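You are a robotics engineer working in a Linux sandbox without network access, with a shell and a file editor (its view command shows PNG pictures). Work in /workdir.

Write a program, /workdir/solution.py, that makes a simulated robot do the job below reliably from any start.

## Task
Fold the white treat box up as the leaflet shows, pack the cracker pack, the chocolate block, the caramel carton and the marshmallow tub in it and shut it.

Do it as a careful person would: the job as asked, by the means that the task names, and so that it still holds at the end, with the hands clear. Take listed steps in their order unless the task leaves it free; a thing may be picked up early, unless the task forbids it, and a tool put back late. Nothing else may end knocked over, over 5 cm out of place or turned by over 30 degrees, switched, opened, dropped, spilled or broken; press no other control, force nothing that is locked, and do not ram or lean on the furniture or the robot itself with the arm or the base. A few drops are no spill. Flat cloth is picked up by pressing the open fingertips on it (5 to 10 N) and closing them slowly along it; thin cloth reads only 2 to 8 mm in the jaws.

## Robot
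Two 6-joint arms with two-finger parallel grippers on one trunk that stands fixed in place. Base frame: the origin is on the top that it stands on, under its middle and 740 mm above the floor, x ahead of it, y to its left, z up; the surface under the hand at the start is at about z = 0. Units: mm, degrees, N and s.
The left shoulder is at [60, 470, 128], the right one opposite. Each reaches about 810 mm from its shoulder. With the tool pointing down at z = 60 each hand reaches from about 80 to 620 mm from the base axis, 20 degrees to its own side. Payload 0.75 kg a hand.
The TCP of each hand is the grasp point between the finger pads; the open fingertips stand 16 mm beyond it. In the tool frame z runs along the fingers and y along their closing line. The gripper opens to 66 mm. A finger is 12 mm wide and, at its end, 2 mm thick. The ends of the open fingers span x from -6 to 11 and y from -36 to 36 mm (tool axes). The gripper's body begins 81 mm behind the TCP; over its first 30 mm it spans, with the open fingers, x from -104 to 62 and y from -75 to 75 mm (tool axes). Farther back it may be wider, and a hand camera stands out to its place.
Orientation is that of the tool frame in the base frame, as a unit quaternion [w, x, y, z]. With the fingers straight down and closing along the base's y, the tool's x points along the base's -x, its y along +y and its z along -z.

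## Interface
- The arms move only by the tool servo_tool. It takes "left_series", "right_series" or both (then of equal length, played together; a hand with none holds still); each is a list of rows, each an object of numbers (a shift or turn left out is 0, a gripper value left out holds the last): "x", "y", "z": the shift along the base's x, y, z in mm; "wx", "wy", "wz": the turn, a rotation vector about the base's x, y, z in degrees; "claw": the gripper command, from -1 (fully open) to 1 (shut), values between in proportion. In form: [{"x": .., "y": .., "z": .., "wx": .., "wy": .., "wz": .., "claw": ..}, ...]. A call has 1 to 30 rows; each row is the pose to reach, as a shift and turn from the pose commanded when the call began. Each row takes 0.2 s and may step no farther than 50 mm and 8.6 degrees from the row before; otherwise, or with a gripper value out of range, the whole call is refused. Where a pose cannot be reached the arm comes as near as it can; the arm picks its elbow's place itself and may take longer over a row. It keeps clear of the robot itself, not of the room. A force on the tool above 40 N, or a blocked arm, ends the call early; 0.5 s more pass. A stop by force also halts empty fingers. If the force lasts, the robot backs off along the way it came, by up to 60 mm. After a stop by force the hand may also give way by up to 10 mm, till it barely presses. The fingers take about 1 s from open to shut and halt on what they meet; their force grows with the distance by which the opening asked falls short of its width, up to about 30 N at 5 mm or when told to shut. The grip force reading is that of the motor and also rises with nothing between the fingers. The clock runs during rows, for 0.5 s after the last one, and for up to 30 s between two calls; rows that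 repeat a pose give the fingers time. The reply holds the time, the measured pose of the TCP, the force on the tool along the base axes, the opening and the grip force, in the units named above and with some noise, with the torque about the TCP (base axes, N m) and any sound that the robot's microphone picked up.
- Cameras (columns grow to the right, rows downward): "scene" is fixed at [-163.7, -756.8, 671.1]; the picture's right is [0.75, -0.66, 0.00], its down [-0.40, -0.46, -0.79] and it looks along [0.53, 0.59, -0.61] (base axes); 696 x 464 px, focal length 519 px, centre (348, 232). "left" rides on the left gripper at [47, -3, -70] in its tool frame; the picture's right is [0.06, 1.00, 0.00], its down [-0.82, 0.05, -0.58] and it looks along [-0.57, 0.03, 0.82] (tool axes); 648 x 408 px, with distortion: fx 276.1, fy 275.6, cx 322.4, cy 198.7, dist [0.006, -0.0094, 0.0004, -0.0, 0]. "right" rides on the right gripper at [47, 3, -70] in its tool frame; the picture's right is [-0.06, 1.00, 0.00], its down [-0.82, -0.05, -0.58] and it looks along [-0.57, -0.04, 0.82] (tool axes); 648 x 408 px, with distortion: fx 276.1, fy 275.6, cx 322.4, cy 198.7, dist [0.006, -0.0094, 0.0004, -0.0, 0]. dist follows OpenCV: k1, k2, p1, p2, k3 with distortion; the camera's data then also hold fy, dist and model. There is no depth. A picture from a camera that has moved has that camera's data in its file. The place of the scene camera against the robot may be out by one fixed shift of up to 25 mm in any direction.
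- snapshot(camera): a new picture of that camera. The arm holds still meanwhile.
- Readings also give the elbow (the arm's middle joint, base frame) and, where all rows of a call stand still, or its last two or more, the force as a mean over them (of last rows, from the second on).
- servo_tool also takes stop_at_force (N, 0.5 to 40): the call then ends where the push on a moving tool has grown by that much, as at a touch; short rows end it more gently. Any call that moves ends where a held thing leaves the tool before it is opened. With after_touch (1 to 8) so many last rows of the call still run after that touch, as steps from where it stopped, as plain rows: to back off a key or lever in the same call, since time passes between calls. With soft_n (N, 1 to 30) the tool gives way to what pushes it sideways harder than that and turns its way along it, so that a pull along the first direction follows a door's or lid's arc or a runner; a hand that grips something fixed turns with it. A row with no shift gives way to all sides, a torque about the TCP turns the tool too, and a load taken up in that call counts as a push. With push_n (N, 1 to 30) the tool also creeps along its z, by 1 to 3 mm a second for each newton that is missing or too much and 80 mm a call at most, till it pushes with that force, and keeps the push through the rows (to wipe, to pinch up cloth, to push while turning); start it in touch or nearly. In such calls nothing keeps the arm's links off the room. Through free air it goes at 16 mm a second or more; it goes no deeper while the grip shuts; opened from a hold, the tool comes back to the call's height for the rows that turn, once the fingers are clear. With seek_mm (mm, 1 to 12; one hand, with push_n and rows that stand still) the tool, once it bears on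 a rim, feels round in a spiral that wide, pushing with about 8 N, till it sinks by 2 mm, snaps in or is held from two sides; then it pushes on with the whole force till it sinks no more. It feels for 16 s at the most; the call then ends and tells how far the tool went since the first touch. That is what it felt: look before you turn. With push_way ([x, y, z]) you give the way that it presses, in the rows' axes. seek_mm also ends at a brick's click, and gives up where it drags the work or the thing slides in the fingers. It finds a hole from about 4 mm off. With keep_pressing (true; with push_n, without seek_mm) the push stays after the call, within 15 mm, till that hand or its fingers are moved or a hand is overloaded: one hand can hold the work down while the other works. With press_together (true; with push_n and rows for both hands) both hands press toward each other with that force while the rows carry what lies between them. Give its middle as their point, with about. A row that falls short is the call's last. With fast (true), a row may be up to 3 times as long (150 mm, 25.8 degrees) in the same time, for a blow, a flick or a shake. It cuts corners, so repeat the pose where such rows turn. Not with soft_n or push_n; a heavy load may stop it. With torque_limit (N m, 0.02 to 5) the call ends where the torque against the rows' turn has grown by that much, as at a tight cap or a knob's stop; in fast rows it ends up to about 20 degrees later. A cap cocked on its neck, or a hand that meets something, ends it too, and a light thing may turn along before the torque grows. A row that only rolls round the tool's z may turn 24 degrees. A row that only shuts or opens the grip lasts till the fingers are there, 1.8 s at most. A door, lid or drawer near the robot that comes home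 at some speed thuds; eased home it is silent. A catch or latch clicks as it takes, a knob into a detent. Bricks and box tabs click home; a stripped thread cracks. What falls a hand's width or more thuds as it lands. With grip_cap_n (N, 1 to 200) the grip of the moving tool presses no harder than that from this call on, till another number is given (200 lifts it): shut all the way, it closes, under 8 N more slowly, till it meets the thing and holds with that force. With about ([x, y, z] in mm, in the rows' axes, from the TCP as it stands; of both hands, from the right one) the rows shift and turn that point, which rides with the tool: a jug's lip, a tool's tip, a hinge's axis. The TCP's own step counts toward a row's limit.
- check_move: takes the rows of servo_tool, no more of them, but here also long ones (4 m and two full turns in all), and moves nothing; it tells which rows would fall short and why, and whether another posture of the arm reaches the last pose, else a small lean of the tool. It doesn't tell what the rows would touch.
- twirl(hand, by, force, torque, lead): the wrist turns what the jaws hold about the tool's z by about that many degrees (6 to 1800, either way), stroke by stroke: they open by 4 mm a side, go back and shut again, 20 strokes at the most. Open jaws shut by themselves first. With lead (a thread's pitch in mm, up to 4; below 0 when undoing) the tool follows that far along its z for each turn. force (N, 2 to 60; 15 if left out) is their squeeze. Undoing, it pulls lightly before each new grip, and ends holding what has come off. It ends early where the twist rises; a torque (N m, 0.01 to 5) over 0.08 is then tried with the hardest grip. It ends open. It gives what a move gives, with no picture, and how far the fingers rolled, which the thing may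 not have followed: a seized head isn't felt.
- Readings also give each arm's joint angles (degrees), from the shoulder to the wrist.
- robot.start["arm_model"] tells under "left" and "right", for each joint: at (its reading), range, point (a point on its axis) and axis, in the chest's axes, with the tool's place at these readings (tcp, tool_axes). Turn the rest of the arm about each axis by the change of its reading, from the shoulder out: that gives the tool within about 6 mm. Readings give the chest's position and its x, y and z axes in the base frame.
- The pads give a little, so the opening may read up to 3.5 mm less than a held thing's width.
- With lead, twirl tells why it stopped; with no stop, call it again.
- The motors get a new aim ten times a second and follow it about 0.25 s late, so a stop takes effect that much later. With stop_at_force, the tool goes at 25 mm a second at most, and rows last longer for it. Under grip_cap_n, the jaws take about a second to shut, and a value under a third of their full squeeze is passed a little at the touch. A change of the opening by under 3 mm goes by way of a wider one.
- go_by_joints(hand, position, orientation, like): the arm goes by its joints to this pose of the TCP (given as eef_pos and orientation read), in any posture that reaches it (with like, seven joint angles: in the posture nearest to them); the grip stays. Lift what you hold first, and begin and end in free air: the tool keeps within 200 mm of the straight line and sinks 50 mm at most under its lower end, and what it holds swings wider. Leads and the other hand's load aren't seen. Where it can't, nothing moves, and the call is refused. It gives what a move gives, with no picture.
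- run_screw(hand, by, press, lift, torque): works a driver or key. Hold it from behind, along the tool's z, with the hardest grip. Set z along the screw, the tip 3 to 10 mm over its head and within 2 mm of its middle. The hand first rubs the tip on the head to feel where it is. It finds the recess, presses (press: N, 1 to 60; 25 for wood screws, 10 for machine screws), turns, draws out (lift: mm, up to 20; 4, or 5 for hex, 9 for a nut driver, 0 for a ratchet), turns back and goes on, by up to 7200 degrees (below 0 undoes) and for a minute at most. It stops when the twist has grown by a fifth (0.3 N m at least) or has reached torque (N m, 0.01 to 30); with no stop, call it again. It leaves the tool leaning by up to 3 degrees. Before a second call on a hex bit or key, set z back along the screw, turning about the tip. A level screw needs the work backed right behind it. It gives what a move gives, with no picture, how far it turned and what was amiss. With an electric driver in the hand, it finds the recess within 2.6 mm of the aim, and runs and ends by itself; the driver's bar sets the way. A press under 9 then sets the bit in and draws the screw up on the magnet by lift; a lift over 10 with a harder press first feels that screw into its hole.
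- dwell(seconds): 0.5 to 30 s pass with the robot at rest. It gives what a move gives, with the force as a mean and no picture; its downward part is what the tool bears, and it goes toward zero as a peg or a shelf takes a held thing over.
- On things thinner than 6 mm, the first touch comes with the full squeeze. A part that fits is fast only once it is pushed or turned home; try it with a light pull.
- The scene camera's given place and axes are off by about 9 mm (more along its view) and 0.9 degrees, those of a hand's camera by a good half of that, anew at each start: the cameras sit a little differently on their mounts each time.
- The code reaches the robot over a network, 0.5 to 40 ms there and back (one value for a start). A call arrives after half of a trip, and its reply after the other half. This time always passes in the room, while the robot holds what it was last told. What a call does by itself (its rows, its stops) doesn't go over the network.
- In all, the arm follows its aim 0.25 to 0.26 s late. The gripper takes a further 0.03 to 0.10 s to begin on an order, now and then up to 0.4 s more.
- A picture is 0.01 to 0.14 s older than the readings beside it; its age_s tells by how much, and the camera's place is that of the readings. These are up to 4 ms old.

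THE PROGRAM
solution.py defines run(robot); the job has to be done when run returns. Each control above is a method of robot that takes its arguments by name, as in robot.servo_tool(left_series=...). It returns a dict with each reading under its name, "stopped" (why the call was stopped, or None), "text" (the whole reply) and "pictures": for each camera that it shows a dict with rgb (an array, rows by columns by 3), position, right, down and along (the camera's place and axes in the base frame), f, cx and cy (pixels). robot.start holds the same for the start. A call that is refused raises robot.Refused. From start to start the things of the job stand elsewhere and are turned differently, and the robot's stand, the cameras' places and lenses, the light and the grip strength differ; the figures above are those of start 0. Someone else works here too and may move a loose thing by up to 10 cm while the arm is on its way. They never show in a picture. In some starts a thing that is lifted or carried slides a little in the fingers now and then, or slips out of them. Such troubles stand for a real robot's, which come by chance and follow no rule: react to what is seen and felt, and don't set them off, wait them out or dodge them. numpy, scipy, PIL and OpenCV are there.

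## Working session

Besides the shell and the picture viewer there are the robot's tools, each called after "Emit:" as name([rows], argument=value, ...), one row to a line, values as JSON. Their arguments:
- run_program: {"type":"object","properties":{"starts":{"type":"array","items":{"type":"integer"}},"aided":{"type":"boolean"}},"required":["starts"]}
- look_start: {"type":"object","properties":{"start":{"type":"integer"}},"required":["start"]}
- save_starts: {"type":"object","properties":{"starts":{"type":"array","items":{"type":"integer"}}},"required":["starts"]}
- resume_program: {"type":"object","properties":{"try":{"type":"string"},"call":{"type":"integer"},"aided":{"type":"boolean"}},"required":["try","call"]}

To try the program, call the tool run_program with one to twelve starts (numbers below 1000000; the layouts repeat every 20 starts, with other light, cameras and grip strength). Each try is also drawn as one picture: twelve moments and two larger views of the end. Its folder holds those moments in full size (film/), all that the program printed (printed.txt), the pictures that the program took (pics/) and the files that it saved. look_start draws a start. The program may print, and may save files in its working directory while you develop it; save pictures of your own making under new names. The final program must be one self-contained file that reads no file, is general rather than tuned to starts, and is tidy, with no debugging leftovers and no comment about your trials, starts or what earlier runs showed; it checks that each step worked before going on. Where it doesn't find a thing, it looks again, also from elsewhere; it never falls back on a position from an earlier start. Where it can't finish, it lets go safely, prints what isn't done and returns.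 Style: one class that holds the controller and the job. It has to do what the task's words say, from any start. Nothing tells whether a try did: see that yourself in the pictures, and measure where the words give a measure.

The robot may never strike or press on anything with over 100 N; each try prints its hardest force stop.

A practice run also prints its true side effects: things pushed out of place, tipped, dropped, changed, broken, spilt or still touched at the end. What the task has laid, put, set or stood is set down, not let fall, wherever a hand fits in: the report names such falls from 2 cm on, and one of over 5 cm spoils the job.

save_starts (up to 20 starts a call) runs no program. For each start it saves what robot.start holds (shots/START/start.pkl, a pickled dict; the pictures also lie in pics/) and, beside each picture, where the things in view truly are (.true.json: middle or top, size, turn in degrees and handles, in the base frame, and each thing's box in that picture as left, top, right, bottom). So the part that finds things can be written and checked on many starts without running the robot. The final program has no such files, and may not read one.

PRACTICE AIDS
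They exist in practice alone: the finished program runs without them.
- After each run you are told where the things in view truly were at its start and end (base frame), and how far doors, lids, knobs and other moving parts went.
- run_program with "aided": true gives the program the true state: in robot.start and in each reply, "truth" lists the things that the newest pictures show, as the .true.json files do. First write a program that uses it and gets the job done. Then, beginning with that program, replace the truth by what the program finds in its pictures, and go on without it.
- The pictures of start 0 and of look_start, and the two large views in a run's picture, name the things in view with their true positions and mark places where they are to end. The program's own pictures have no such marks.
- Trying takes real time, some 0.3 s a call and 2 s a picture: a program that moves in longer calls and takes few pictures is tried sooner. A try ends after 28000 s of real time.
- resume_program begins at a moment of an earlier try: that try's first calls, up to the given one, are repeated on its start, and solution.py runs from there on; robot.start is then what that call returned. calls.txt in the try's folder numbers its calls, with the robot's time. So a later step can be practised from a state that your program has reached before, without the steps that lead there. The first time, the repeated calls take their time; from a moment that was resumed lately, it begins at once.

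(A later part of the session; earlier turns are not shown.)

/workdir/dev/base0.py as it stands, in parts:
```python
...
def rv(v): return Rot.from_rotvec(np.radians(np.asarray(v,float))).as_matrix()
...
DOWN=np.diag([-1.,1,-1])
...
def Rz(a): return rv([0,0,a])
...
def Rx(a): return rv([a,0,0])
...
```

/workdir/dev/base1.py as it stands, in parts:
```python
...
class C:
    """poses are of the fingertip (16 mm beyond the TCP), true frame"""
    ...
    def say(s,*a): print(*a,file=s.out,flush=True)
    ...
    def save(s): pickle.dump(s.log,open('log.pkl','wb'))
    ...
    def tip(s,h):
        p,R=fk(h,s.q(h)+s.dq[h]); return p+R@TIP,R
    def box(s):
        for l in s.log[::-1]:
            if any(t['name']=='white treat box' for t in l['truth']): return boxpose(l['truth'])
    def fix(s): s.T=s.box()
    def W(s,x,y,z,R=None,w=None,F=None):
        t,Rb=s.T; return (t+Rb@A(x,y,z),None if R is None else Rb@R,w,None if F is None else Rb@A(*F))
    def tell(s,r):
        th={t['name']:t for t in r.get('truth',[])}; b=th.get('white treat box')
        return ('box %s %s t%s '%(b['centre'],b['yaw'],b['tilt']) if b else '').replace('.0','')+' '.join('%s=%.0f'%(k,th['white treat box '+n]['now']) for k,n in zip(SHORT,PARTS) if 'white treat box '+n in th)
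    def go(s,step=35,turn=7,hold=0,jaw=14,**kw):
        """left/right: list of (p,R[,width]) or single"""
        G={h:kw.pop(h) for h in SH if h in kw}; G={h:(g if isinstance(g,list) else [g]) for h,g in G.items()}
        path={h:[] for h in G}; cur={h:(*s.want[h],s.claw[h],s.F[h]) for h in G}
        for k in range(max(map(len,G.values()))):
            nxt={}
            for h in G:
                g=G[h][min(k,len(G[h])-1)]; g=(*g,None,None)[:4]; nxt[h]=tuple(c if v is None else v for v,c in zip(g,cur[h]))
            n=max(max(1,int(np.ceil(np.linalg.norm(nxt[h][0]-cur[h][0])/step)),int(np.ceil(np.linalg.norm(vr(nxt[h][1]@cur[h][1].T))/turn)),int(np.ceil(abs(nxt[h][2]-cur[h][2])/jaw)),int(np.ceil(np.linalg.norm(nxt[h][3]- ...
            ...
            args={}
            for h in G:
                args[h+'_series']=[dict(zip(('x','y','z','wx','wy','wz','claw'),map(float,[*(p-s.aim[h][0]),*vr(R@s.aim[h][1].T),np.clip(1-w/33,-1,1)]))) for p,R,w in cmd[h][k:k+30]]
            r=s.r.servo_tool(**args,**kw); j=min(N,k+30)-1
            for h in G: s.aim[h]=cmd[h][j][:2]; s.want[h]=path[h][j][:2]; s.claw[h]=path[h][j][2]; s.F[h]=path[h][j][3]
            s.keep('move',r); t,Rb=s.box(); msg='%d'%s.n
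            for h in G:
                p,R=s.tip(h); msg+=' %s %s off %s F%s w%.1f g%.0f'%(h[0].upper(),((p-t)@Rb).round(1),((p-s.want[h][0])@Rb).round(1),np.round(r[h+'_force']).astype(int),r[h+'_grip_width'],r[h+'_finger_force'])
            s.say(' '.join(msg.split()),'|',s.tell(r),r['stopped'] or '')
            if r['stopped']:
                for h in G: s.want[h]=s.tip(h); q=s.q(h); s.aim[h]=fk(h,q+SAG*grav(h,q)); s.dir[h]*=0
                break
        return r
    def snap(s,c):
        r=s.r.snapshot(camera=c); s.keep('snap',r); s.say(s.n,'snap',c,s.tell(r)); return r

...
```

```bash
cd /workdir; cat dev/lib1.py dev/e5.py dev/mk.sh dev/dry.py dev/st.py dev/last.sh dev/mont.py dev/util.py
```

```text
RR=Rz(90)@DOWN; RL=Rz(-90)@DOWN
def probe(b,h,name,c,out,L,R0,angs,cap=12,N=25):
    c=A(*c,3); out=A(*out,0); ax=np.cross(out,[0,0,1]); W=b.W
    def at(a,w,d,F=N,cl=None,z=0):
        R=rv(ax*a); return W(*(c-out*d+R@out*w/2+[0,0,z]),R@R0,cl,(0,0,-F))
    def go(g,**k):
        r=b.go(**{h:g},**k); t,Rb=b.box(); p,R=b.tip(h); p=(p-t)@Rb; R=Rb.T@R; y=R[:,1]*np.sign(R[:,1]@out); w=r[h+'_grip_width']
        th=b.th['white treat box '+name]['now']; E=c-[0,0,1.5]+rv(ax*th)@out*L; o=p+y*w/2; i=p-y*w/2
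        b.say('   # t %.1f a %.1f th %.1f w %.1f g %.1f N %.0f h %.2f gap %.1f inner d %.1f z %.1f outer z %.1f'%(r['t'],np.degrees(np.arcsin(y[2])),th,w,r[h+'_finger_force'],r[h+'_force'][2],-(E-o)@R[:,2],(o-E)@y,-(i-c)@out,i[2],o[2]),r['stopped'] or '')
        return w
    d=60-L; b.say('#',name,cap,N)
    b.fix(); b.go(**{h:[at(-3,66,d,0,66,80),at(-3,66,d,0,66,15)]},grip_cap_n=200); b.snap(h); go([at(-3,66,d,0),at(-3,66,d,6)],step=6)
    go(at(-3,66,d,6,cl=55),hold=2)
    go(at(-2,66,d,N))
    w=go(at(-2,66,d,N,cl=20),jaw=99,hold=4,grip_cap_n=cap); d-=(66-w)/2
    for a in angs: go(at(a,w,d),hold=-1)
    go(at(a,w,d,F=0,cl=66),hold=3); b.go(**{h:at(0,66,d,F=0,z=80)})
def run(robot):
    b=C(robot); W=b.W
    try:
        b.go(left=W(0,300,150,Rx(-25)@RL,66),right=W(0,0,120,RR,66))
        probe(b,'right','left side',(91.5,0),(1,0),47.8,RR,(2,6,6,6,10,10,14,18,22,28))
        probe(b,'right','right side',(-91.5,-20),(-1,0),47.8,RR,(2,6,6,6,10,10,14,18,22,28),cap=18)
        probe(b,'right','left lid wing',(87.6,-250),(1,0),39.4,RR,(2,6,6,6,10,10,14,18,22,28))
    finally: b.save()
#!/bin/bash
cd /workdir/dev; cat base0.py base1.py "$@" > ../solution.py
# kinematic dry run of solution.py: catches unreachable poses and refused rows
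import sys,pickle,json,glob,numpy as np,os
sys.path.insert(0,'/workdir'); os.chdir('/workdir/tmp')
import solution as S
from scipy.spatial.transform import Rotation as Rot
class R:
    Refused=Exception
    def __init__(s,st):
        s.start=pickle.load(open(f'/workdir/shots/{st}/start.pkl','rb')); s.start['truth']=sum([json.load(open(f))['things'] for f in glob.glob(f'/workdir/shots/{st}/pics/*.true.json')],[])
        if len(sys.argv)>2: s.start=[l for l in pickle.load(open(glob.glob(f'/workdir/runs/{sys.argv[2]}*/log.pkl')[0],'rb')) if l['n']<=int(sys.argv[3]) and 'left_eef_pos' in l][-1]
    def servo_tool(s,**k):
        for h in ('left','right'):
            rows=k.get(h+'_series',[]); a=np.array([[0]*6]+[[r[c] for c in ('x','y','z','wx','wy','wz')] for r in rows])
            for u,v in zip(a,a[1:]): assert np.linalg.norm(u[:3]-v[:3])<50 and np.linalg.norm(S.vr(S.rv(u[3:])@S.rv(v[3:]).T))<8.6,(u,v)
        return s.start
    def snapshot(s,camera): return s.start
    def dwell(s,seconds): return s.start
S.run(R(int(sys.argv[1]))); print('dry ok')
import sys,pickle,glob
L=pickle.load(open(glob.glob(f'/workdir/runs/{sys.argv[1]}*/log.pkl')[0],'rb'))
l=[l for l in L if l['n']==int(sys.argv[2])][-1]
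open('/workdir/dev/state.py','w').write('STATE=%r\n'%l['state'].hex())
#!/bin/bash
# last.sh npics cols scale
cd /workdir; d=$(ls -d runs/* | tail -1); cat $d/out.txt | sed -E 's/ [A-Z]+=-?0\b//g'; n=${1:-4}
[ $n -gt 0 ] && python3 dev/mont.py tmp/a.png ${2:-2} ${3:-.8} r $(ls $d/pics/*.png | tail -$n)
exit 0
import sys,cv2,numpy as np
# mont.py out cols scale [r] files...
out=sys.argv[1]; cols=int(sys.argv[2]); sc=float(sys.argv[3]); fs=sys.argv[4:]
rot=fs[0]=='r'
if rot: fs=fs[1:]
ims=[]
for f in fs:
    im=cv2.imread(f)
    if rot and 'scene' not in f: im=im[::-1,::-1].copy()
    im=cv2.resize(im,None,fx=sc,fy=sc,interpolation=cv2.INTER_AREA if sc<1 else cv2.INTER_CUBIC)
    cv2.putText(im,f.split('/')[-1][:-4],(4,14),0,.45,(0,255,255),1); ims.append(im)
H=max(i.shape[0] for i in ims);W=max(i.shape[1] for i in ims)
ims=[cv2.copyMakeBorder(i,0,H-i.shape[0],0,W-i.shape[1],0) for i in ims]
while len(ims)%cols: ims.append(ims[0]*0)
cv2.imwrite(out,np.vstack([np.hstack(ims[k:k+cols]) for k in range(0,len(ims),cols)]))
import numpy as np,pickle,cv2,json,glob
from base0 import *
np.set_printoptions(precision=2,suppress=True,linewidth=200)
def camRT(p): 
    R=np.column_stack([p['right'],p['down'],p['along']]); u,_,v=np.linalg.svd(R); return np.array(p['position'],float),u@v
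def proj(p,c,R,X):
    Y=(X-c)@R; z=Y[...,2]; x=Y[...,0]/z; y=Y[...,1]/z
    if 'dist' in p:
        k1,k2,p1,p2,k3=p['dist']; r=np.minimum(x*x+y*y,3); g=1+r*(k1+r*(k2+r*k3))
        x,y=x*g+2*p1*x*y+p2*(r+2*x*x),y*g+p1*(r+2*y*y)+2*p2*x*y
    return np.stack([p['f']*x+p['cx'],p.get('fy',p['f'])*y+p['cy']],-1),z
LOC={'':(0,0),'back wall':(0,-120.8),'front wall':(0,120.8),'inner wall':(0,174.9),'wall top':(0,148.1),'left back ear':(115.5,-120.3),'right back ear':(-115.5,-120.3),'left front ear':(115.5,122.4),'right front ear':(-115.5,122.4),'left side':(115.6,0),'right side':(-115.6,0),'lid':(0,-236),'lid flap':(0,-347),'left lid wing':(106,-239),'right lid wing':(-106,-239)}
def flatpose(truths):
    th={t['name']:t for t in truths}
    a=[];b=[]
    for k,v in LOC.items():
        n=('white treat box '+k).strip()
        if n in th: a.append(v); b.append(th[n]['centre'][:2])
    a=np.array(a);b=np.array(b); A=a-a.mean(0);B=b-b.mean(0)
    y=np.degrees(np.arctan2((A[:,0]*B[:,1]-A[:,1]*B[:,0]).sum(),(A*B).sum())); R=Rz(y)
    return np.r_[b.mean(0)-R[:2,:2]@a.mean(0),0],R
def rect(p,c,R,s=2,xr=(-160,160),yr=(-390,220),z=3):
    # image: columns = -y, rows = -x
    X,Y=np.meshgrid(np.arange(xr[1],xr[0],-1/s),np.arange(yr[1],yr[0],-1/s),indexing='ij')
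    uv,d=proj(p,c,R,np.stack([X,Y,X*0+z],-1)); uv[d<=0]=-9
    return cv2.remap(p['rgb'],uv[...,0].astype('f4'),uv[...,1].astype('f4'),cv2.INTER_CUBIC),uv
```

View /workdir/start0/pics/000_scene.png

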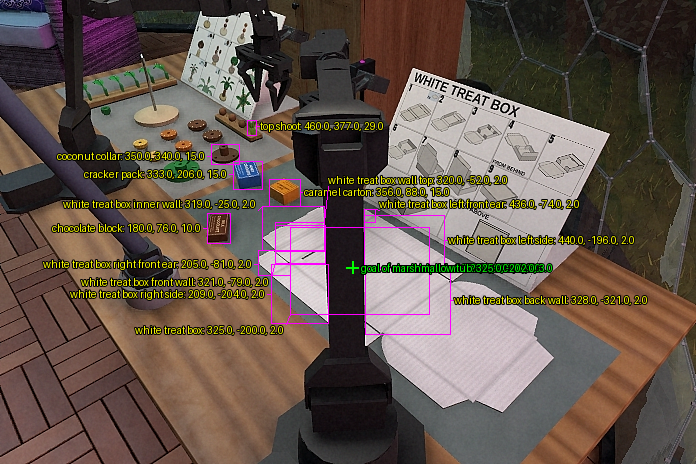

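```bash
cd /workdir/dev; cat > e6.py <<'E'
RR=Rz(90)@DOWN; RL=Rz(-90)@DOWN
def arc(b,h,name,c,out,L,R0,a0=-10,F=8,N=8,follow=0,ths=((4,8),(12,16),(22,28),(36,44),(52,60)),lift=3.5):
    c=A(*c,1.5); out=A(*out,0); ax=np.cross(out,[0,0,1]); W=b.W; Z=A(0,0,1)
    def at(th,F,N=0,o=0,z=0):
        R=rv(ax*(a0+follow*th)); P=rv(ax*th)
        return W(*(c+P@(out*(L+o)-Z*1.5)-R@out*33+Z*z),R@R0,66,P@(-out*F+Z*lift*min(1,th/23))-Z*N)
    def go(g,**k):
        r=b.go(**{h:g},quiet=1,**k); t,Rb=b.box(); p,R=b.tip(h); p=(p-t)@Rb; R=Rb.T@R; y=R[:,1]*np.sign(R[:,1]@out); w=r[h+'_grip_width']
        th=b.th['white treat box '+name]['now']; o=(p+y*w/2-c)@rv(ax*th)
        b.say(b.n,'a %.0f th %.1f along %.1f h %.1f F'%(np.degrees(np.arcsin(y[2])),th,o@out-L,1.5-o[2]),np.round(r[h+'_force']),r['stopped'] or '')
        return th
    b.say('#',name,a0,F,N,follow)
    b.fix(); b.go(**{h:[at(0,0,0,4,80),at(0,0,0,4,12)]},quiet=1); b.snap(h); go([at(0,0,0,4),at(0,0,2,4)],step=6)
    go([at(0,0,1),at(0,F,1)],step=2); go(at(0,F,N))
    for tt in ths:
        if go([at(t,F) for t in tt],hold=-1)<tt[-1]-12: break
    b.go(**{h:[at(tt[-1],0,0,10),at(tt[-1],0,0,10,60)]},quiet=1); b.snap(h)
def run(robot):
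    b=C(robot); W=b.W
    try:
        H=Rx(-25)@RL
        b.go(left=[W(0,110,150,H,66),W(0,110,15,H,66)],right=W(0,-80,120,RR,66))
        b.go(left=[W(0,110,4,H,66),W(0,110,4,H,66,(0,0,-20))],step=6)
        arc(b,'right','left side',(91.5,-20),(1,0),47.8,RR,-10,8,8)
        arc(b,'right','right side',(-91.5,-20),(-1,0),47.8,RR,-25,8,8,follow=.5)
    finally: b.save()
E
python3 - <<'E'
s=open('/workdir/dev/base1.py').read()
s=s.replace("def go(s,step=35,turn=7,hold=0,jaw=14,**kw):","def go(s,step=35,turn=7,hold=0,jaw=14,quiet=0,**kw):")
s=s.replace("            s.say(' '.join(msg.split()),'|',s.tell(r),r['stopped'] or '')","            if not quiet or r['stopped']: s.say(' '.join(msg.split()),'|',s.tell(r),r['stopped'] or '')")
open('/workdir/dev/base1.py','w').write(s)
E
./mk.sh e6.py; python3 dry.py 10
```

```text
Traceback (most recent call last):
  File "/workdir/dev/dry.py", line 18, in <module>
    S.run(R(int(sys.argv[1]))); print('dry ok')
    ~~~~~^^^^^^^^^^^^^^^^^^^^^
  File "/workdir/solution.py", line 183, in run
    arc(b,'right','left side',(91.5,-20),(1,0),47.8,RR,-10,8,8)
    ~~~^^^^^^^^^^^^^^^^^^^^^^^^^^^^^^^^^^^^^^^^^^^^^^^^^^^^^^^^
  File "/workdir/solution.py", line 172, in arc
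    b.fix(); b.go(**{h:[at(0,0,0,4,80),at(0,0,0,4,12)]},quiet=1); b.snap(h); go([at(0,0,0,4),at(0,0,2,4)],step=6)
                                                                             ~~^^^^^^^^^^^^^^^^^^^^^^^^^^^^^^^^^^
  File "/workdir/solution.py", line 168, in go
    th=b.th['white treat box '+name]['now']; o=(p+y*w/2-c)@rv(ax*th)
       ~~~~^^^^^^^^^^^^^^^^^^^^^^^^^
KeyError: 'white treat box left side'
```

Emit:
run_program(starts=[10], aided=true)

```text
start 10: the program ran to its end; ended at 27 s after 20 calls; force stops 0; side effects: treat box front is still touched; picture: runs/013_start10/film.png
truly, at the start (base frame, mm): white treat box middle [231.0, -58.0, 2.0], turned 179.0 degrees; cracker pack middle [262.0, 212.0, 15.0], turned -36.0 degrees; white treat box inside top [231.0, -59.0, 3.0], turned 179.0 degrees; chocolate block middle [365.0, 211.0, 10.0], turned -32.0 degrees; caramel carton middle [356.0, 350.0, 15.0], turned -102.0 degrees; marshmallow tub middle [55.0, 145.0, 18.0], turned 95.0 degrees; white treat box lid flap middle [228.0, -405.0, 2.0], turned to 0.0 degrees (shut 90.0, open 0.0); white treat box left lid wing middle [335.0, -298.0, 2.0], turned to 0.0 degrees (shut 90.0, open 0.0); coconut collar middle [350.0, 440.0, 15.0], turned -90.0 degrees; top shoot middle [460.0, 477.0, 29.0], turned -90.0 degrees; large trunk ring middle [375.0, 545.0, 8.0], turned -90.0 degrees; white treat box lid middle [229.0, -294.0, 2.0], turned to 0.0 degrees (shut 90.0, open 0.0); small coconut middle [460.0, 529.0, 21.0], turned -90.0 degrees; medium trunk ring middle [290.0, 545.0, 8.0], turned -90.0 degrees; palm crown middle [230.0, 440.0, 13.0], turned -90.0 degrees; small coconut middle [460.0, 581.0,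 21.0], turned -90.0 degrees
truly, at the end (base frame, mm): white treat box middle [231.0, -59.0, 2.0], turned 179.0 degrees; cracker pack middle [262.0, 212.0, 15.0], turned -36.0 degrees; white treat box inside top [231.0, -61.0, 3.0], turned 179.0 degrees; chocolate block middle [365.0, 211.0, 10.0], turned -32.0 degrees; caramel carton middle [356.0, 350.0, 15.0], turned -102.0 degrees; marshmallow tub middle [55.0, 145.0, 18.0], turned 95.0 degrees; white treat box front wall middle [232.0, 62.0, 1.0], turned to 0.0 degrees (shut 90.0, open 0.0); white treat box wall top middle [233.0, 89.0, 1.0], turned to 0.6 degrees (shut 90.0, open 0.0); white treat box inner wall middle [233.0, 116.0, 2.0], turned to -0.0 degrees (shut 90.0, open 0.0); white treat box right side middle [115.0, -58.0, 2.0], turned to 0.1 degrees (shut 90.0, open 0.0); white treat box right front ear middle [117.0, 65.0, 2.0], turned to 1.0 degrees (shut 90.0, open 0.0); white treat box left front ear middle [348.0, 62.0, 2.0], turned to 0.8 degrees (shut 90.0, open 0.0); white treat box right back ear middle [114.0, -178.0, 2.0], turned to -0.0 degrees (shut 90.0, open 0.0); white treat box left side middle [347.0, -60.0, 2.0], turned to 1.1 degrees (shut 90.0, open 0.0); white treat box back wall middle [230.0, -180.0, 2.0], turned to -0.3 degrees (shut 90.0, open 0.0); white treat box right lid wing middle [123.0, -297.0, 2.0], turned to 0.0 degrees (shut 90.0, open 0.0)
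truly, parts that move: white treat box lid flap turns from 90 (shut) to 0 (open) degrees: 0 at the start, 0 to 0 on the way, 0 at the end; white treat box left lid wing turns from 90 (shut) to 0 (open) degrees: 0 at the start, 0 to 0 on the way, -0 at the end; white treat box lid turns from 90 (shut) to 0 (open) degrees: 0 at the start, 0 to 0 on the way, 0 at the end; white treat box front wall turns from 90 (shut) to 0 (open) degrees: -0 at the start, -0.1 to 0.8 on the way, 0 at the end; white treat box wall top turns from 90 (shut) to 0 (open) degrees: -0 at the start, -0 to 0.6 on the way, 0.6 at the end; white treat box inner wall turns from 90 (shut) to 0 (open) degrees: 0 at the start, 0 to 0 on the way, -0 at the end; white treat box right front ear turns from 90 (shut) to 0 (open) degrees: -0 at the start, -0 to 1 on the way, 1 at the end; white treat box left front ear turns from 90 (shut) to 0 (open) degrees: -0 at the start, -0 to 0.9 on the way, 0.8 at the end
```

```bash
cd /workdir; dev/last.sh 0
```

```text
1 L [ -0.9 109.7 20.4] off [-1.4 -0.1 5.4] F[ 0 -1 3] w66.0 g0 R [ 0.6 -79.4 119.1] off [ 1.3 0.8 -0.9] F[ 1 2 -3] w66.0 g0 | box [231, -58, 2] 179 t0 
2 L [ -0.2 110.1 6.8] off [-0.9 -0.3 2.8] F[-2 5 25] w66.0 g0 | box [232, -58, 2] 180 t0 WT=1 
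# left side -10 8 8 0
4 snap right box [232, -58, 2] 180 t0 WT=1
5 a -10 th 0.0 along 5.0 h 2.6 F [1. 2. 1.] 
6 a -10 th 0.0 along -0.2 h 2.4 F [12. 10.  3.] 
7 a -10 th -0.0 along -0.3 h 2.5 F [11.  8. 11.] 
8 a -10 th 2.4 along -0.2 h 1.1 F [10.  5. -7.] 
9 a -11 th 1.2 along -13.6 h -8.7 F [ 5.  8. -4.] 
11 snap right box [231, -59, 2] 179 t0 LS=1 LFE=1 RFE=1 WT=1
# right side -25 8 8 0.5
13 snap right box [231, -59, 2] 179 t0 LS=1 LFE=1 RFE=1 WT=1
14 a -25 th 0.0 along 4.2 h 2.9 F [ 1. -2. -3.] 
15 a -25 th 0.0 along 0.1 h 3.0 F [-5.  6.  0.] 
16 a -25 th 0.0 along 0.2 h 3.1 F [-6.  9.  7.] 
17 a -22 th 0.1 along -12.4 h -4.4 F [-1.  2. -5.] 
18 a -18 th 0.1 along -13.3 h -11.5 F [-0.  5. -6.] 
20 snap right box [231, -59, 2] 179 t0 LS=1 LFE=1 RFE=1 WT=1
```

```bash
cd /workdir; grep '#' runs/012_start10/out.txt | head -34; ls runs/004_start10/pics | head -30; python3 - <<'E'
import cv2,glob,numpy as np
fs=sorted(glob.glob('/workdir/runs/004_start10/pics/*right.png'))
im=cv2.imread(fs[1]); im2=cv2.imread(fs[3])
print(im.shape)
a=cv2.resize(im[150:330,170:480],None,fx=3,fy=3,interpolation=cv2.INTER_CUBIC);b=cv2.resize(im2[150:330,170:480],None,fx=3,fy=3,interpolation=cv2.INTER_CUBIC)
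cv2.imwrite('/workdir/tmp/a.png',(255*(np.vstack([a,b])/255.)**.5).astype('u1'))
E
```

```text
# left side 12 25
   # t 7.1 a -2.7 th 0.0 w 66.0 g 0.0 N 4 h 1.29 gap 6.2 inner d 12.0 z 3.1 outer z -0.1 
   # t 8.7 a -2.8 th 0.0 w 55.1 g 0.2 N 4 h 1.52 gap 0.7 inner d 6.6 z 2.7 outer z -0.1 
   # t 10.2 a -2.1 th 0.1 w 54.7 g 0.0 N 26 h 1.22 gap 0.4 inner d 6.6 z 2.3 outer z 0.4 
   # t 16.7 a -2.2 th 0.1 w 53.6 g 11.9 N 26 h 1.10 gap -0.5 inner d 6.3 z 2.6 outer z 0.5 
   # t 17.5 a 1.8 th 4.7 w 53.5 g 11.8 N 21 h 1.46 gap -0.4 inner d 6.2 z 2.3 outer z 3.9 
   # t 18.2 a 5.4 th 8.9 w 53.3 g 11.3 N 22 h 1.04 gap -0.6 inner d 6.3 z 2.8 outer z 7.8 
   # t 18.9 a 5.6 th 9.0 w 53.3 g 11.0 N 22 h 1.05 gap -0.7 inner d 6.4 z 2.7 outer z 7.9 
   # t 19.7 a 5.6 th 9.0 w 53.3 g 11.0 N 21 h 1.05 gap -0.7 inner d 6.4 z 2.7 outer z 7.9 
   # t 20.4 a 9.5 th 13.5 w 53.1 g 10.7 N 23 h 1.33 gap -0.6 inner d 6.3 z 2.5 outer z 11.2 
   # t 21.2 a 9.7 th 13.5 w 53.1 g 10.6 N 23 h 1.25 gap -0.6 inner d 6.3 z 2.4 outer z 11.3 
   # t 22.5 a 13.3 th 0.1 w 27.3 g 1.0 N 23 h -13.33 gap -25.0 inner d 6.2 z 2.6 outer z 8.8 
   # t 23.2 a 16.7 th 0.1 w 19.7 g 0.9 N 23 h -16.81 gap -31.6 inner d 6.2 z 2.9 outer z 8.6 
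   # t 24.0 a 20.8 th 0.1 w 19.3 g 0.1 N 21 h -20.55 gap -30.6 inner d 6.1 z 3.1 outer z 9.9 
   # t 24.7 a 26.6 th 0.1 w 19.0 g 0.0 N 19 h -25.78 gap -28.6 inner d 6.3 z 3.3 outer z 11.8 
   # t 27.1 a 28.6 th 0.2 w 65.6 g 0.0 N 1 h -27.79 gap 18.6 inner d 6.8 z 3.6 outer z 34.9 
# right side 18 25
   # t 33.0 a -3.2 th -0.0 w 65.8 g 0.0 N 4 h 2.06 gap 6.6 inner d 11.5 z 2.8 outer z -0.9 
   # t 34.6 a -3.1 th -0.0 w 54.8 g 0.0 N 3 h 2.23 gap 2.0 inner d 5.0 z 2.1 outer z -0.8 
   # t 36.1 a -2.5 th 0.1 w 54.8 g 0.2 N 23 h 1.92 gap 2.1 inner d 5.0 z 2.0 outer z -0.4 
   # t 42.7 a -2.2 th 0.4 w 52.9 g 15.0 N 23 h 1.75 gap 0.1 inner d 5.1 z 2.1 outer z 0.1 
   # t 43.4 a 1.4 th 4.6 w 52.8 g 14.6 N 23 h 2.09 gap -0.0 inner d 5.1 z 1.9 outer z 3.2 
   # t 44.1 a 5.5 th 9.0 w 52.6 g 14.1 N 25 h 1.71 gap -0.0 inner d 5.0 z 2.3 outer z 7.3 
   # t 44.9 a 5.5 th 9.1 w 52.6 g 13.9 N 25 h 1.76 gap 0.0 inner d 5.0 z 2.2 outer z 7.3 
   # t 45.6 a 5.5 th 9.1 w 52.6 g 13.4 N 26 h 1.76 gap 0.0 inner d 5.0 z 2.2 outer z 7.3 
   # t 46.4 a 9.4 th 13.4 w 52.4 g 13.3 N 26 h 1.80 gap -0.1 inner d 5.0 z 2.2 outer z 10.8 
   # t 47.6 a 9.4 th 0.2 w 20.8 g 1.9 N 22 h -9.21 gap -31.1 inner d 4.9 z 2.2 outer z 5.7 
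   # t 48.4 a 12.9 th 0.2 w 20.5 g 0.9 N 19 h -12.58 gap -30.7 inner d 4.9 z 2.5 outer z 7.1 
   # t 49.1 a 17.0 th 0.2 w 20.2 g 0.6 N 20 h -16.22 gap -29.9 inner d 4.8 z 2.5 outer z 8.4 
   # t 50.0 a 21.4 th 0.2 w 19.9 g 0.0 N 18 h -20.33 gap -29.0 inner d 5.1 z 2.7 outer z 10.0 
   # t 50.8 a 27.4 th 0.2 w 19.6 g 0.1 N 16 h -25.43 gap -26.7 inner d 5.0 z 2.9 outer z 11.9 
   # t 53.1 a 28.4 th 0.2 w 64.6 g 0.1 N 5 h -26.45 gap 18.6 inner d 5.2 z 3.0 outer z 33.8 
# left lid wing 12 25
   # t 59.4 a -2.9 th 0.0 w 64.9 g 0.1 N 9 h 1.04 gap 5.8 inner d 19.7 z 3.4 outer z 0.2 
000_left.json
000_left.png
000_right.json
000_right.png
000_scene.json
000_scene.png
005_right.json
005_right.png
007_right.json
007_right.png
010_right.json
010_right.png
012_right.json
012_right.png
018_left.json
018_left.png
020_left.json
020_left.png
022_left.json
022_left.png
025_left.json
025_left.png
(408, 648, 3)
```

View /workdir/tmp/a.png

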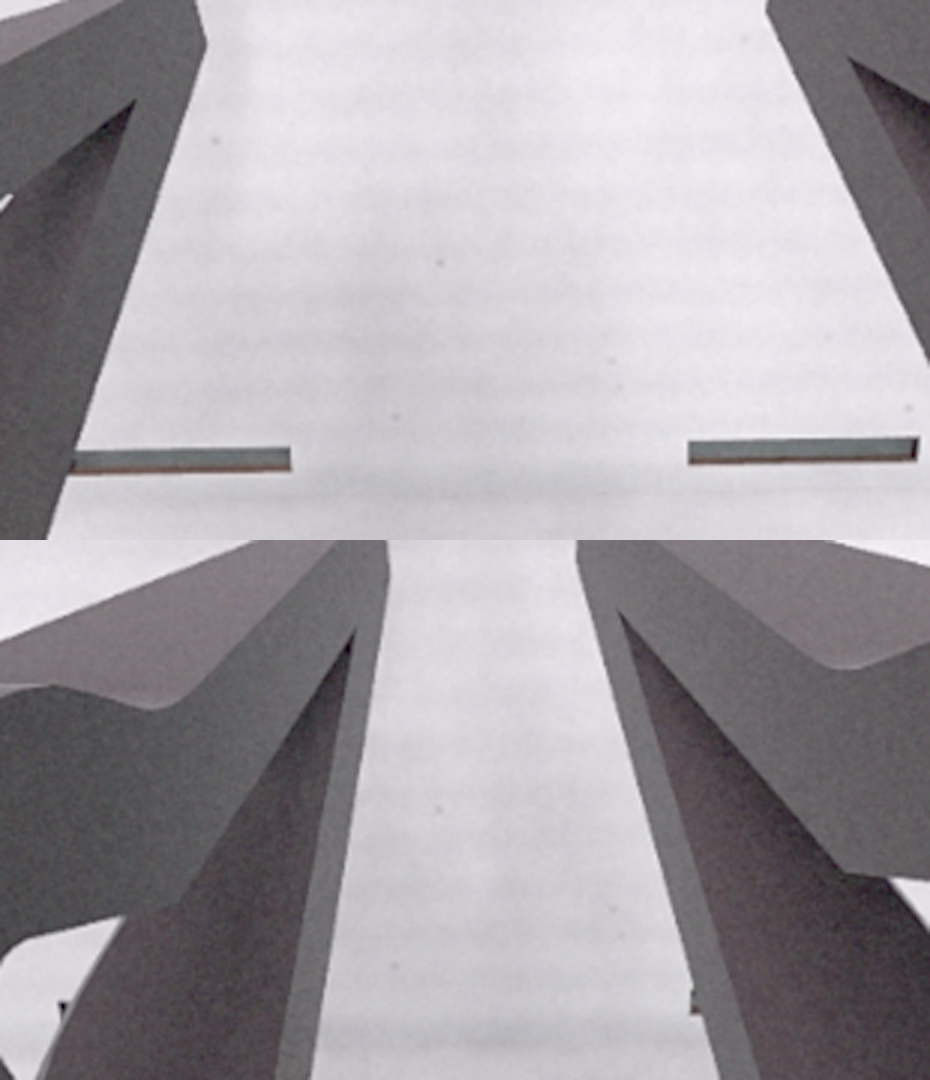

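```bash
cd /workdir; python3 - <<'E'
import cv2,glob,numpy as np
fs=sorted(glob.glob('/workdir/runs/004_start10/pics/*right.png'))
im=cv2.imread(fs[1]); im2=cv2.imread(fs[3])
a=cv2.resize(im[300:408,130:560],None,fx=2.4,fy=2.4,interpolation=cv2.INTER_CUBIC);b=cv2.resize(im2[300:408,130:560],None,fx=2.4,fy=2.4,interpolation=cv2.INTER_CUBIC)
cv2.imwrite('/workdir/tmp/a.png',(255*(np.vstack([a,b])/255.)**.5).astype('u1'))
E
sed -E 's/ [A-Z]+=-?0\b//g' runs/009_start10/out.txt | head -12
```

```text
1 L [ 2.2 301.3 150.9] off [0.5 1.5 0.9] F[ 3 -2 3] w66.0 g0 R [-114. -1.3 122. ] off [ 1.2 -1.8 2. ] F[ -2 -10 -2] w66.0 g0 | box [231, -58, 2] 179 t0 
2 snap right box [231, -58, 2] 179 t0
3 R [-112. 0.7 29.6] off [-0. 0.7 4.6] F[0 1 2] w66.0 g0 | box [231, -58, 2] 179 t0 
4 R [-112.1 -0.5 0.6] off [-0.2 -0.5 -0.7] F[ 0 -1 26] w65.6 g0 | box [231, -58, 2] 179 t0 
5 R [-110.5 -0.2 0.6] off [-6.1 -0.2 -0.9] F[-3 4 27] w57.7 g11 | box [227, -57, 2] 180 t0 
6 R [-100.5 0. 9.2] off [ 6.2 -1.7 -3.6] F[ 3 4 18] w39.4 g0 | box [225, -58, 2] -180 t0 RS=6 
7 snap right box [225, -58, 2] -180 t0 RS=6
8 R [-111.9 -0.2 13.3] off [-1.3 -1.9 -0.9] F[-4 -6 22] w64.3 g0 | box [225, -58, 2] -180 t0 RS=6 
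9 R [-102.5 0.8 67.1] off [ 0.7 -0.7 -2.9] F[ 2 7 -3] w65.8 g0 | box [225, -58, 2] -180 t0 RS=6 
10 R [-113.3 1.8 69.3] off [-0.1 0.3 -0.7] F[ 1 11 -1] w65.8 g0 | box [225, -58, 2] -180 t0 RS=6 
11 R [-112.6 1.2 29. ] off [-0.6 1.2 4. ] F[ 0 -3 3] w65.8 g0 | box [225, -58, 2] -180 t0 RS=6 
12 R [-111. -0.3 0.7] off [ 1. -0.3 -0.6] F[ 1 9 25] w65.4 g0 | box [225, -58, 2] -180 t0 RS=6 
```

View /workdir/tmp/a.png

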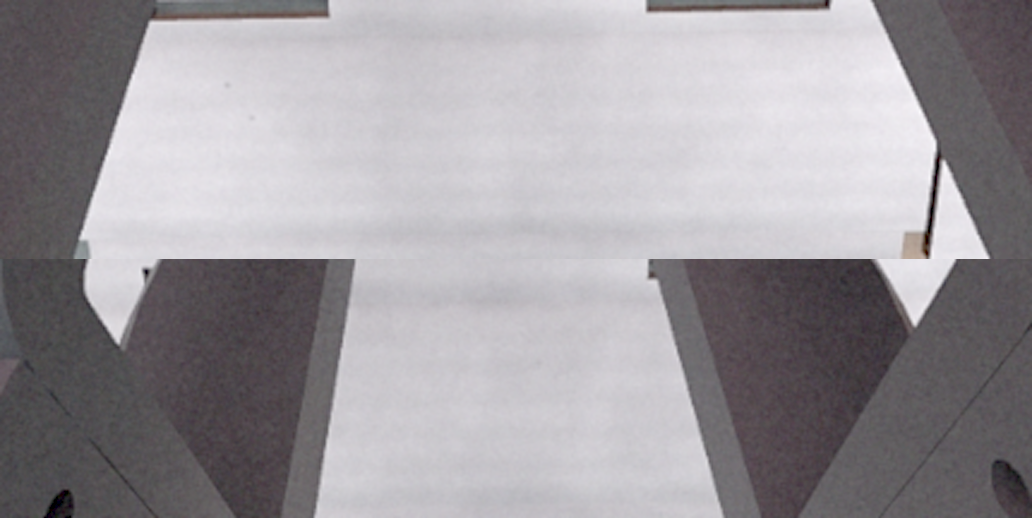

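```bash
cd /workdir; python3 - <<'E'
import cv2,glob,numpy as np
fs=sorted(glob.glob('/workdir/runs/004_start10/pics/*right.png'))
im=cv2.imread(fs[1])
a=cv2.resize(im[95:195,170:270],None,fx=5,fy=5,interpolation=cv2.INTER_CUBIC);b=cv2.resize(im[85:185,395:495],None,fx=5,fy=5,interpolation=cv2.INTER_CUBIC)
cv2.imwrite('/workdir/tmp/a.png',(255*(np.hstack([a,b])/255.)**.5).astype('u1'))
E
```

```text
(no output)
```

View /workdir/tmp/a.png

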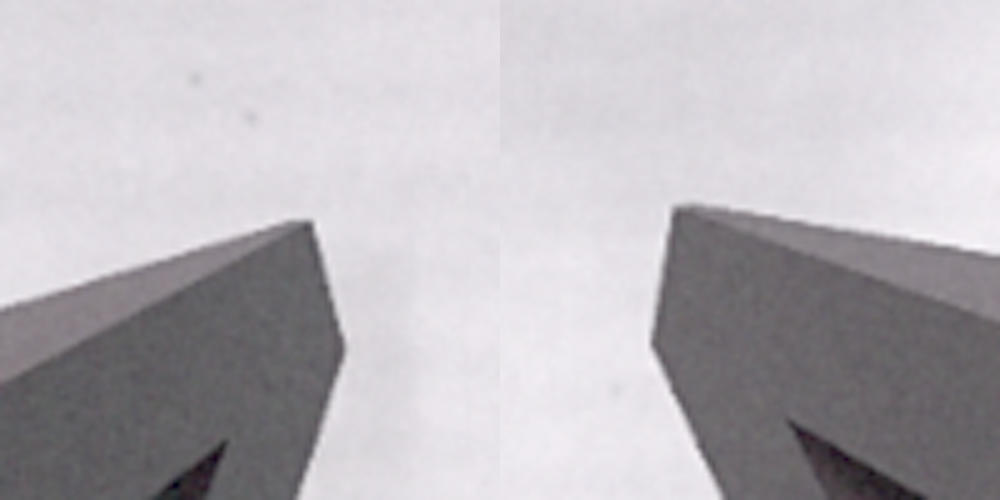

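```bash
cd /workdir/dev; cat > e7.py <<'E'
RR=Rz(90)@DOWN; RL=Rz(-90)@DOWN
def probe(b,h,name,c,out,L,R0,angs,short=4.5,N=25,w0=55):
    c=A(*c,3); out=A(*out,0); ax=np.cross(out,[0,0,1]); W=b.W
    def at(a,w,d,F=N,cl=None,z=0):
        R=rv(ax*a); return W(*(c-out*d+R@out*w/2+[0,0,z]),R@R0,cl,(0,0,-F))
    def go(g,**k):
        r=b.go(**{h:g},quiet=1,**k); t,Rb=b.box(); p,R=b.tip(h); p=(p-t)@Rb; R=Rb.T@R; y=R[:,1]*np.sign(R[:,1]@out); w=r[h+'_grip_width']
        th=b.th.get('white treat box '+name,{'now':0})['now']; E=c-[0,0,1.5]+rv(ax*th)@out*L; o=p+y*w/2; i=p-y*w/2
        b.say(b.n,'t %.1f a %.0f th %.1f w %.1f g %.1f N %.0f h %.1f d %.1f'%(r['t'],np.degrees(np.arcsin(y[2])),th,w,r[h+'_finger_force'],r[h+'_force'][2],1.5-(E-o)@R[:,2],-(i-c)@out),r['stopped'] or '')
        return w
    d=w0+5-L; b.say('#',name,short,N)
    b.fix(); b.go(**{h:[at(-3,66,d,0,66,80),at(-3,66,d,0,66,15)]},quiet=1); b.snap(h); b.go(**{h:[at(-3,66,d,0),at(-3,66,d,6)]},step=6,quiet=1)
    go(at(-3,66,d,6,cl=w0),hold=2)
    b.go(**{h:at(-2,66,d,N)},quiet=1)
    w=go(at(-2,66,d,N,cl=w0-1.5-short),jaw=99,hold=2); d-=(66-w)/2
    for a in angs:
        if go(at(a,w,d),hold=-1)<w0-1-short: break
    go(at(a,w,d,F=0,cl=66),hold=3); b.go(**{h:at(0,66,d,F=0,z=80)})
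def run(robot):
    b=C(robot); W=b.W
    try:
        b.go(left=W(0,300,150,Rx(-25)@RL,66),right=W(0,0,120,RR,66))
        probe(b,'right','left side',(91.5,0),(1,0),47.8,RR,(5,10,15,20,26,32,38,44))
        probe(b,'right','right side',(-91.5,-20),(-1,0),47.8,RR,(5,10,15,20,26,32,38,44),short=6,N=30)
        probe(b,'right','left lid wing',(87.6,-250),(1,0),39.4,RR,(5,10,15,20,26,32,38,44),short=5.5,w0=47)
    finally: b.save()
E
./mk.sh e7.py; python3 dry.py 10
```

```text
dry ok
```

Emit:
run_program(starts=[10], aided=true)

```text
start 10: the program ran to its end; ended at 57 s after 33 calls; force stops 0; side effects: none; picture: runs/014_start10/film.png
truly, at the start (base frame, mm): white treat box middle [231.0, -58.0, 2.0], turned 179.0 degrees; cracker pack middle [262.0, 212.0, 15.0], turned -36.0 degrees; white treat box inside top [231.0, -59.0, 3.0], turned 179.0 degrees; chocolate block middle [365.0, 211.0, 10.0], turned -32.0 degrees; caramel carton middle [356.0, 350.0, 15.0], turned -102.0 degrees; marshmallow tub middle [55.0, 145.0, 18.0], turned 95.0 degrees; white treat box lid flap middle [228.0, -405.0, 2.0], turned to 0.0 degrees (shut 90.0, open 0.0); white treat box left lid wing middle [335.0, -298.0, 2.0], turned to 0.0 degrees (shut 90.0, open 0.0); coconut collar middle [350.0, 440.0, 15.0], turned -90.0 degrees; top shoot middle [460.0, 477.0, 29.0], turned -90.0 degrees; large trunk ring middle [375.0, 545.0, 8.0], turned -90.0 degrees; white treat box lid middle [229.0, -294.0, 2.0], turned to 0.0 degrees (shut 90.0, open 0.0); small coconut middle [460.0, 529.0, 21.0], turned -90.0 degrees; medium trunk ring middle [290.0, 545.0, 8.0], turned -90.0 degrees; palm crown middle [230.0, 440.0, 13.0], turned -90.0 degrees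; small coconut middle [460.0, 581.0, 21.0], turned -90.0 degrees
truly, at the end (base frame, mm): white treat box middle [228.0, -56.0, 2.0], turned 179.0 degrees; cracker pack middle [262.0, 212.0, 15.0], turned -36.0 degrees; white treat box inside top [228.0, -58.0, 3.0], turned 179.0 degrees; chocolate block middle [365.0, 211.0, 10.0], turned -32.0 degrees; caramel carton middle [356.0, 350.0, 15.0], turned -102.0 degrees; marshmallow tub middle [55.0, 145.0, 18.0], turned 95.0 degrees; white treat box left lid wing middle [328.0, -298.0, 2.0], turned to 1.2 degrees (shut 90.0, open 0.0); white treat box lid middle [222.0, -293.0, 2.0], turned to 0.0 degrees (shut 90.0, open 0.0); white treat box left back ear middle [340.0, -179.0, 2.0], turned to 0.1 degrees (shut 90.0, open 0.0); white treat box lid flap middle [220.0, -404.0, 2.0], turned to 0.2 degrees (shut 90.0, open 0.0); white treat box back wall middle [225.0, -177.0, 2.0], turned to -0.0 degrees (shut 90.0, open 0.0); white treat box inner wall middle [232.0, 119.0, 2.0], turned to -0.0 degrees (shut 90.0, open 0.0); white treat box wall top middle [231.0, 92.0, 2.0], turned to -0.0 degrees (shut 90.0, open 0.0); palm crown middle [230.0, 440.0, 13.0], turned -90.0 degrees; white treat box front wall middle [230.0, 64.0, 2.0], turned to 0.0 degrees (shut 90.0, open 0.0); white treat box right lid wing middle [116.0, -293.0, 2.0], turned to 0.0 degrees (shut 90.0, open 0.0)
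truly, parts that move: white treat box lid flap turns from 90 (shut) to 0 (open) degrees: 0 at the start, 0 to 0.2 on the way, 0.2 at the end; white treat box left lid wing turns from 90 (shut) to 0 (open) degrees: 0 at the start, 0 to 7.5 on the way, 1.2 at the end; white treat box lid turns from 90 (shut) to 0 (open) degrees: 0 at the start, -0.2 to 0.1 on the way, 0 at the end; white treat box left side turns from 90 (shut) to 0 (open) degrees: 0 at the start, 0 to 13.8 on the way, 0.1 at the end; white treat box right side turns from 90 (shut) to 0 (open) degrees: 0 at the start, 0 to 13.8 on the way, 1.7 at the end; white treat box back wall turns from 90 (shut) to 0 (open) degrees: -0 at the start, -0.1 to 0.2 on the way, -0 at the end; white treat box front wall turns from 90 (shut) to 0 (open) degrees: -0 at the start, -0 to -0 on the way, 0 at the end; white treat box wall top turns from 90 (shut) to 0 (open) degrees: -0 at the start, -0 to -0 on the way, -0 at the end
```

```bash
cd /workdir; dev/last.sh 0
```

```text
1 L [ 2.1 301.3 150.9] off [0.4 1.5 0.9] F[ 3 -1 2] w66.0 g0 R [ 0.1 -1.3 122.8] off [ 0.3 -1. 2.8] F[ -4 -11 -4] w66.0 g0 | box [231, -58, 2] 179 t0 
# left side 4.5 25
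3 snap right box [231, -58, 2] 179 t0
5 t 8.7 a -3 th 0.0 w 54.8 g 0.1 N 2 h 3.0 d 6.5 
7 t 16.4 a -2 th 0.1 w 53.5 g 12.2 N 27 h 2.8 d 6.5 
8 t 17.3 a 5 th 7.9 w 53.2 g 11.4 N 21 h 2.9 d 6.1 
9 t 18.0 a 10 th 13.8 w 53.0 g 11.2 N 22 h 2.6 d 6.4 
10 t 18.8 a 14 th 0.1 w 47.5 g 0.1 N 21 h -13.3 d 5.9 
11 t 21.1 a 15 th 0.1 w 65.8 g 0.1 N -2 h -14.6 d 6.5 
12 R [121.6 0.5 86.8] off [ 0.6 -0.9 3.8] F[ -7 -11 -3] w66.0 g0 | box [229, -59, 2] 179 t0 
# right side 6 30
14 snap right box [229, -59, 2] 179 t0
16 t 28.3 a -3 th -0.0 w 55.0 g 0.1 N 1 h 3.7 d 6.4 
18 t 36.0 a -2 th 0.2 w 54.0 g 17.2 N 28 h 3.7 d 6.2 
19 t 37.2 a 5 th 8.2 w 53.8 g 14.5 N 36 h 3.7 d 6.1 
20 t 38.0 a 9 th 13.8 w 53.6 g 13.9 N 31 h 3.5 d 6.2 
21 t 38.7 a 14 th 1.7 w 46.8 g 0.1 N 30 h -11.1 d 6.1 
22 t 41.0 a 15 th 1.7 w 65.5 g 0.0 N 1 h -12.3 d 6.3 
23 R [-120.4 -25.8 80. ] off [-0.1 -2.9 -3. ] F[ 0 0 -5] w66.0 g0 | box [231, -57, 2] 179 t0 RS=2 
# left lid wing 5.5 25
25 snap right box [231, -57, 2] 179 t0
27 t 49.1 a -3 th 0.1 w 47.5 g 0.7 N 5 h 2.5 d 5.6 
29 t 52.2 a -2 th 0.2 w 43.2 g 8.2 N 27 h 2.4 d 5.4 
30 t 52.9 a 4 th 7.5 w 43.1 g 7.0 N 20 h 1.9 d 5.5 
31 t 53.6 a 9 th 1.2 w 39.9 g 0.0 N 21 h -6.1 d 5.5 
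32 t 56.0 a 11 th 1.2 w 65.6 g 0.1 N 2 h -7.4 d 4.8 
33 R [ 124.5 -250.5 82.2] off [-0.8 -1.7 -0.8] F[-3 -2 -4] w65.8 g0 | box [228, -56, 2] 179 t0 LW=1 
```

```bash
cd /workdir/dev; python3 - <<'E'
s=open('e7.py').read()
s=s.replace("short=4.5,N=25,w0=55):","short=4.5,N=25,w0=55,push=0):").replace("cl,(0,0,-F))","cl,(0,0,-F)-out*push*(F>10))")
s=s[:s.index("        probe(b,'right','left side'")]+"""        probe(b,'right','left side',(91.5,0),(1,0),47.8,RR,(5,10,13,16,20,26,32,38,44),short=9,N=30)
        probe(b,'right','right side',(-91.5,-20),(-1,0),47.8,RR,(5,10,13,16,20,26,32,38,44),short=7,N=28,push=8)
        probe(b,'right','left lid wing',(87.6,-250),(1,0),39.4,RR,(5,10,13,16,20,26,32,38,44),short=13,w0=46,N=30)
    finally: b.save()
"""
open('e7.py','w').write(s)
E
./mk.sh e7.py; python3 dry.py 10
```

```text
dry ok
```

Emit:
run_program(starts=[10], aided=true)

```text
start 10: the program ran to its end; ended at 69 s after 40 calls; force stops 0; side effects: none; picture: runs/015_start10/film.png
truly, at the start (base frame, mm): white treat box middle [231.0, -58.0, 2.0], turned 179.0 degrees; cracker pack middle [262.0, 212.0, 15.0], turned -36.0 degrees; white treat box inside top [231.0, -59.0, 3.0], turned 179.0 degrees; chocolate block middle [365.0, 211.0, 10.0], turned -32.0 degrees; caramel carton middle [356.0, 350.0, 15.0], turned -102.0 degrees; marshmallow tub middle [55.0, 145.0, 18.0], turned 95.0 degrees; white treat box lid flap middle [228.0, -405.0, 2.0], turned to 0.0 degrees (shut 90.0, open 0.0); white treat box left lid wing middle [335.0, -298.0, 2.0], turned to 0.0 degrees (shut 90.0, open 0.0); coconut collar middle [350.0, 440.0, 15.0], turned -90.0 degrees; top shoot middle [460.0, 477.0, 29.0], turned -90.0 degrees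; large trunk ring middle [375.0, 545.0, 8.0], turned -90.0 degrees; white treat box lid middle [229.0, -294.0, 2.0], turned to 0.0 degrees (shut 90.0, open 0.0); small coconut middle [460.0, 529.0, 21.0], turned -90.0 degrees; medium trunk ring middle [290.0, 545.0, 8.0], turned -90.0 degrees; palm crown middle [230.0, 440.0, 13.0], turned -90.0 degrees; small coconut middle [460.0, 581.0, 21.0], turned -90.0 degrees
truly, at the end (base frame, mm): white treat box middle [227.0, -56.0, 2.0], turned 178.0 degrees; cracker pack middle [262.0, 212.0, 15.0], turned -36.0 degrees; white treat box inside top [227.0, -57.0, 3.0], turned 178.0 degrees; chocolate block middle [365.0, 211.0, 10.0], turned -32.0 degrees; caramel carton middle [356.0, 350.0, 15.0], turned -102.0 degrees; marshmallow tub middle [55.0, 145.0, 18.0], turned 95.0 degrees; white treat box left lid wing middle [324.0, -299.0, 2.0], turned to 0.6 degrees (shut 90.0, open 0.0); white treat box left back ear middle [338.0, -180.0, 4.0], turned to 0.1 degrees (shut 90.0, open 0.0); white treat box lid middle [219.0, -292.0, 2.0], turned to 0.2 degrees (shut 90.0, open 0.0); white treat box lid flap middle [215.0, -403.0, 2.0], turned to 0.4 degrees (shut 90.0, open 0.0); white treat box back wall middle [223.0, -176.0, 2.0], turned to -0.3 degrees (shut 90.0, open 0.0); white treat box inner wall middle [233.0, 119.0, 2.0], turned to -0.0 degrees (shut 90.0, open 0.0); white treat box wall top middle [232.0, 92.0, 2.0], turned to -0.0 degrees (shut 90.0, open 0.0); palm crown middle [230.0, 440.0, 13.0], turned -90.0 degrees; white treat box front wall middle [231.0, 65.0, 2.0], turned to 0.2 degrees (shut 90.0, open 0.0); white treat box right lid wing middle [113.0, -291.0, 2.0], turned to 0.1 degrees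 (shut 90.0, open 0.0)
truly, parts that move: white treat box lid flap turns from 90 (shut) to 0 (open) degrees: 0 at the start, 0 to 0.4 on the way, 0.4 at the end; white treat box left lid wing turns from 90 (shut) to 0 (open) degrees: 0 at the start, 0 to 0.6 on the way, 0.6 at the end; white treat box lid turns from 90 (shut) to 0 (open) degrees: 0 at the start, -0.1 to 0.6 on the way, 0.2 at the end; white treat box left side turns from 90 (shut) to 0 (open) degrees: 0 at the start, 0 to 20.7 on the way, 5 at the end; white treat box right side turns from 90 (shut) to 0 (open) degrees: 0 at the start, 0 to 49.8 on the way, 20.8 at the end; white treat box back wall turns from 90 (shut) to 0 (open) degrees: -0 at the start, -0.7 to 0.2 on the way, -0.3 at the end; white treat box front wall turns from 90 (shut) to 0 (open) degrees: -0 at the start, -0 to 0.2 on the way, 0.2 at the end; white treat box wall top turns from 90 (shut) to 0 (open) degrees: -0 at the start, -0 to -0 on the way, -0 at the end
```

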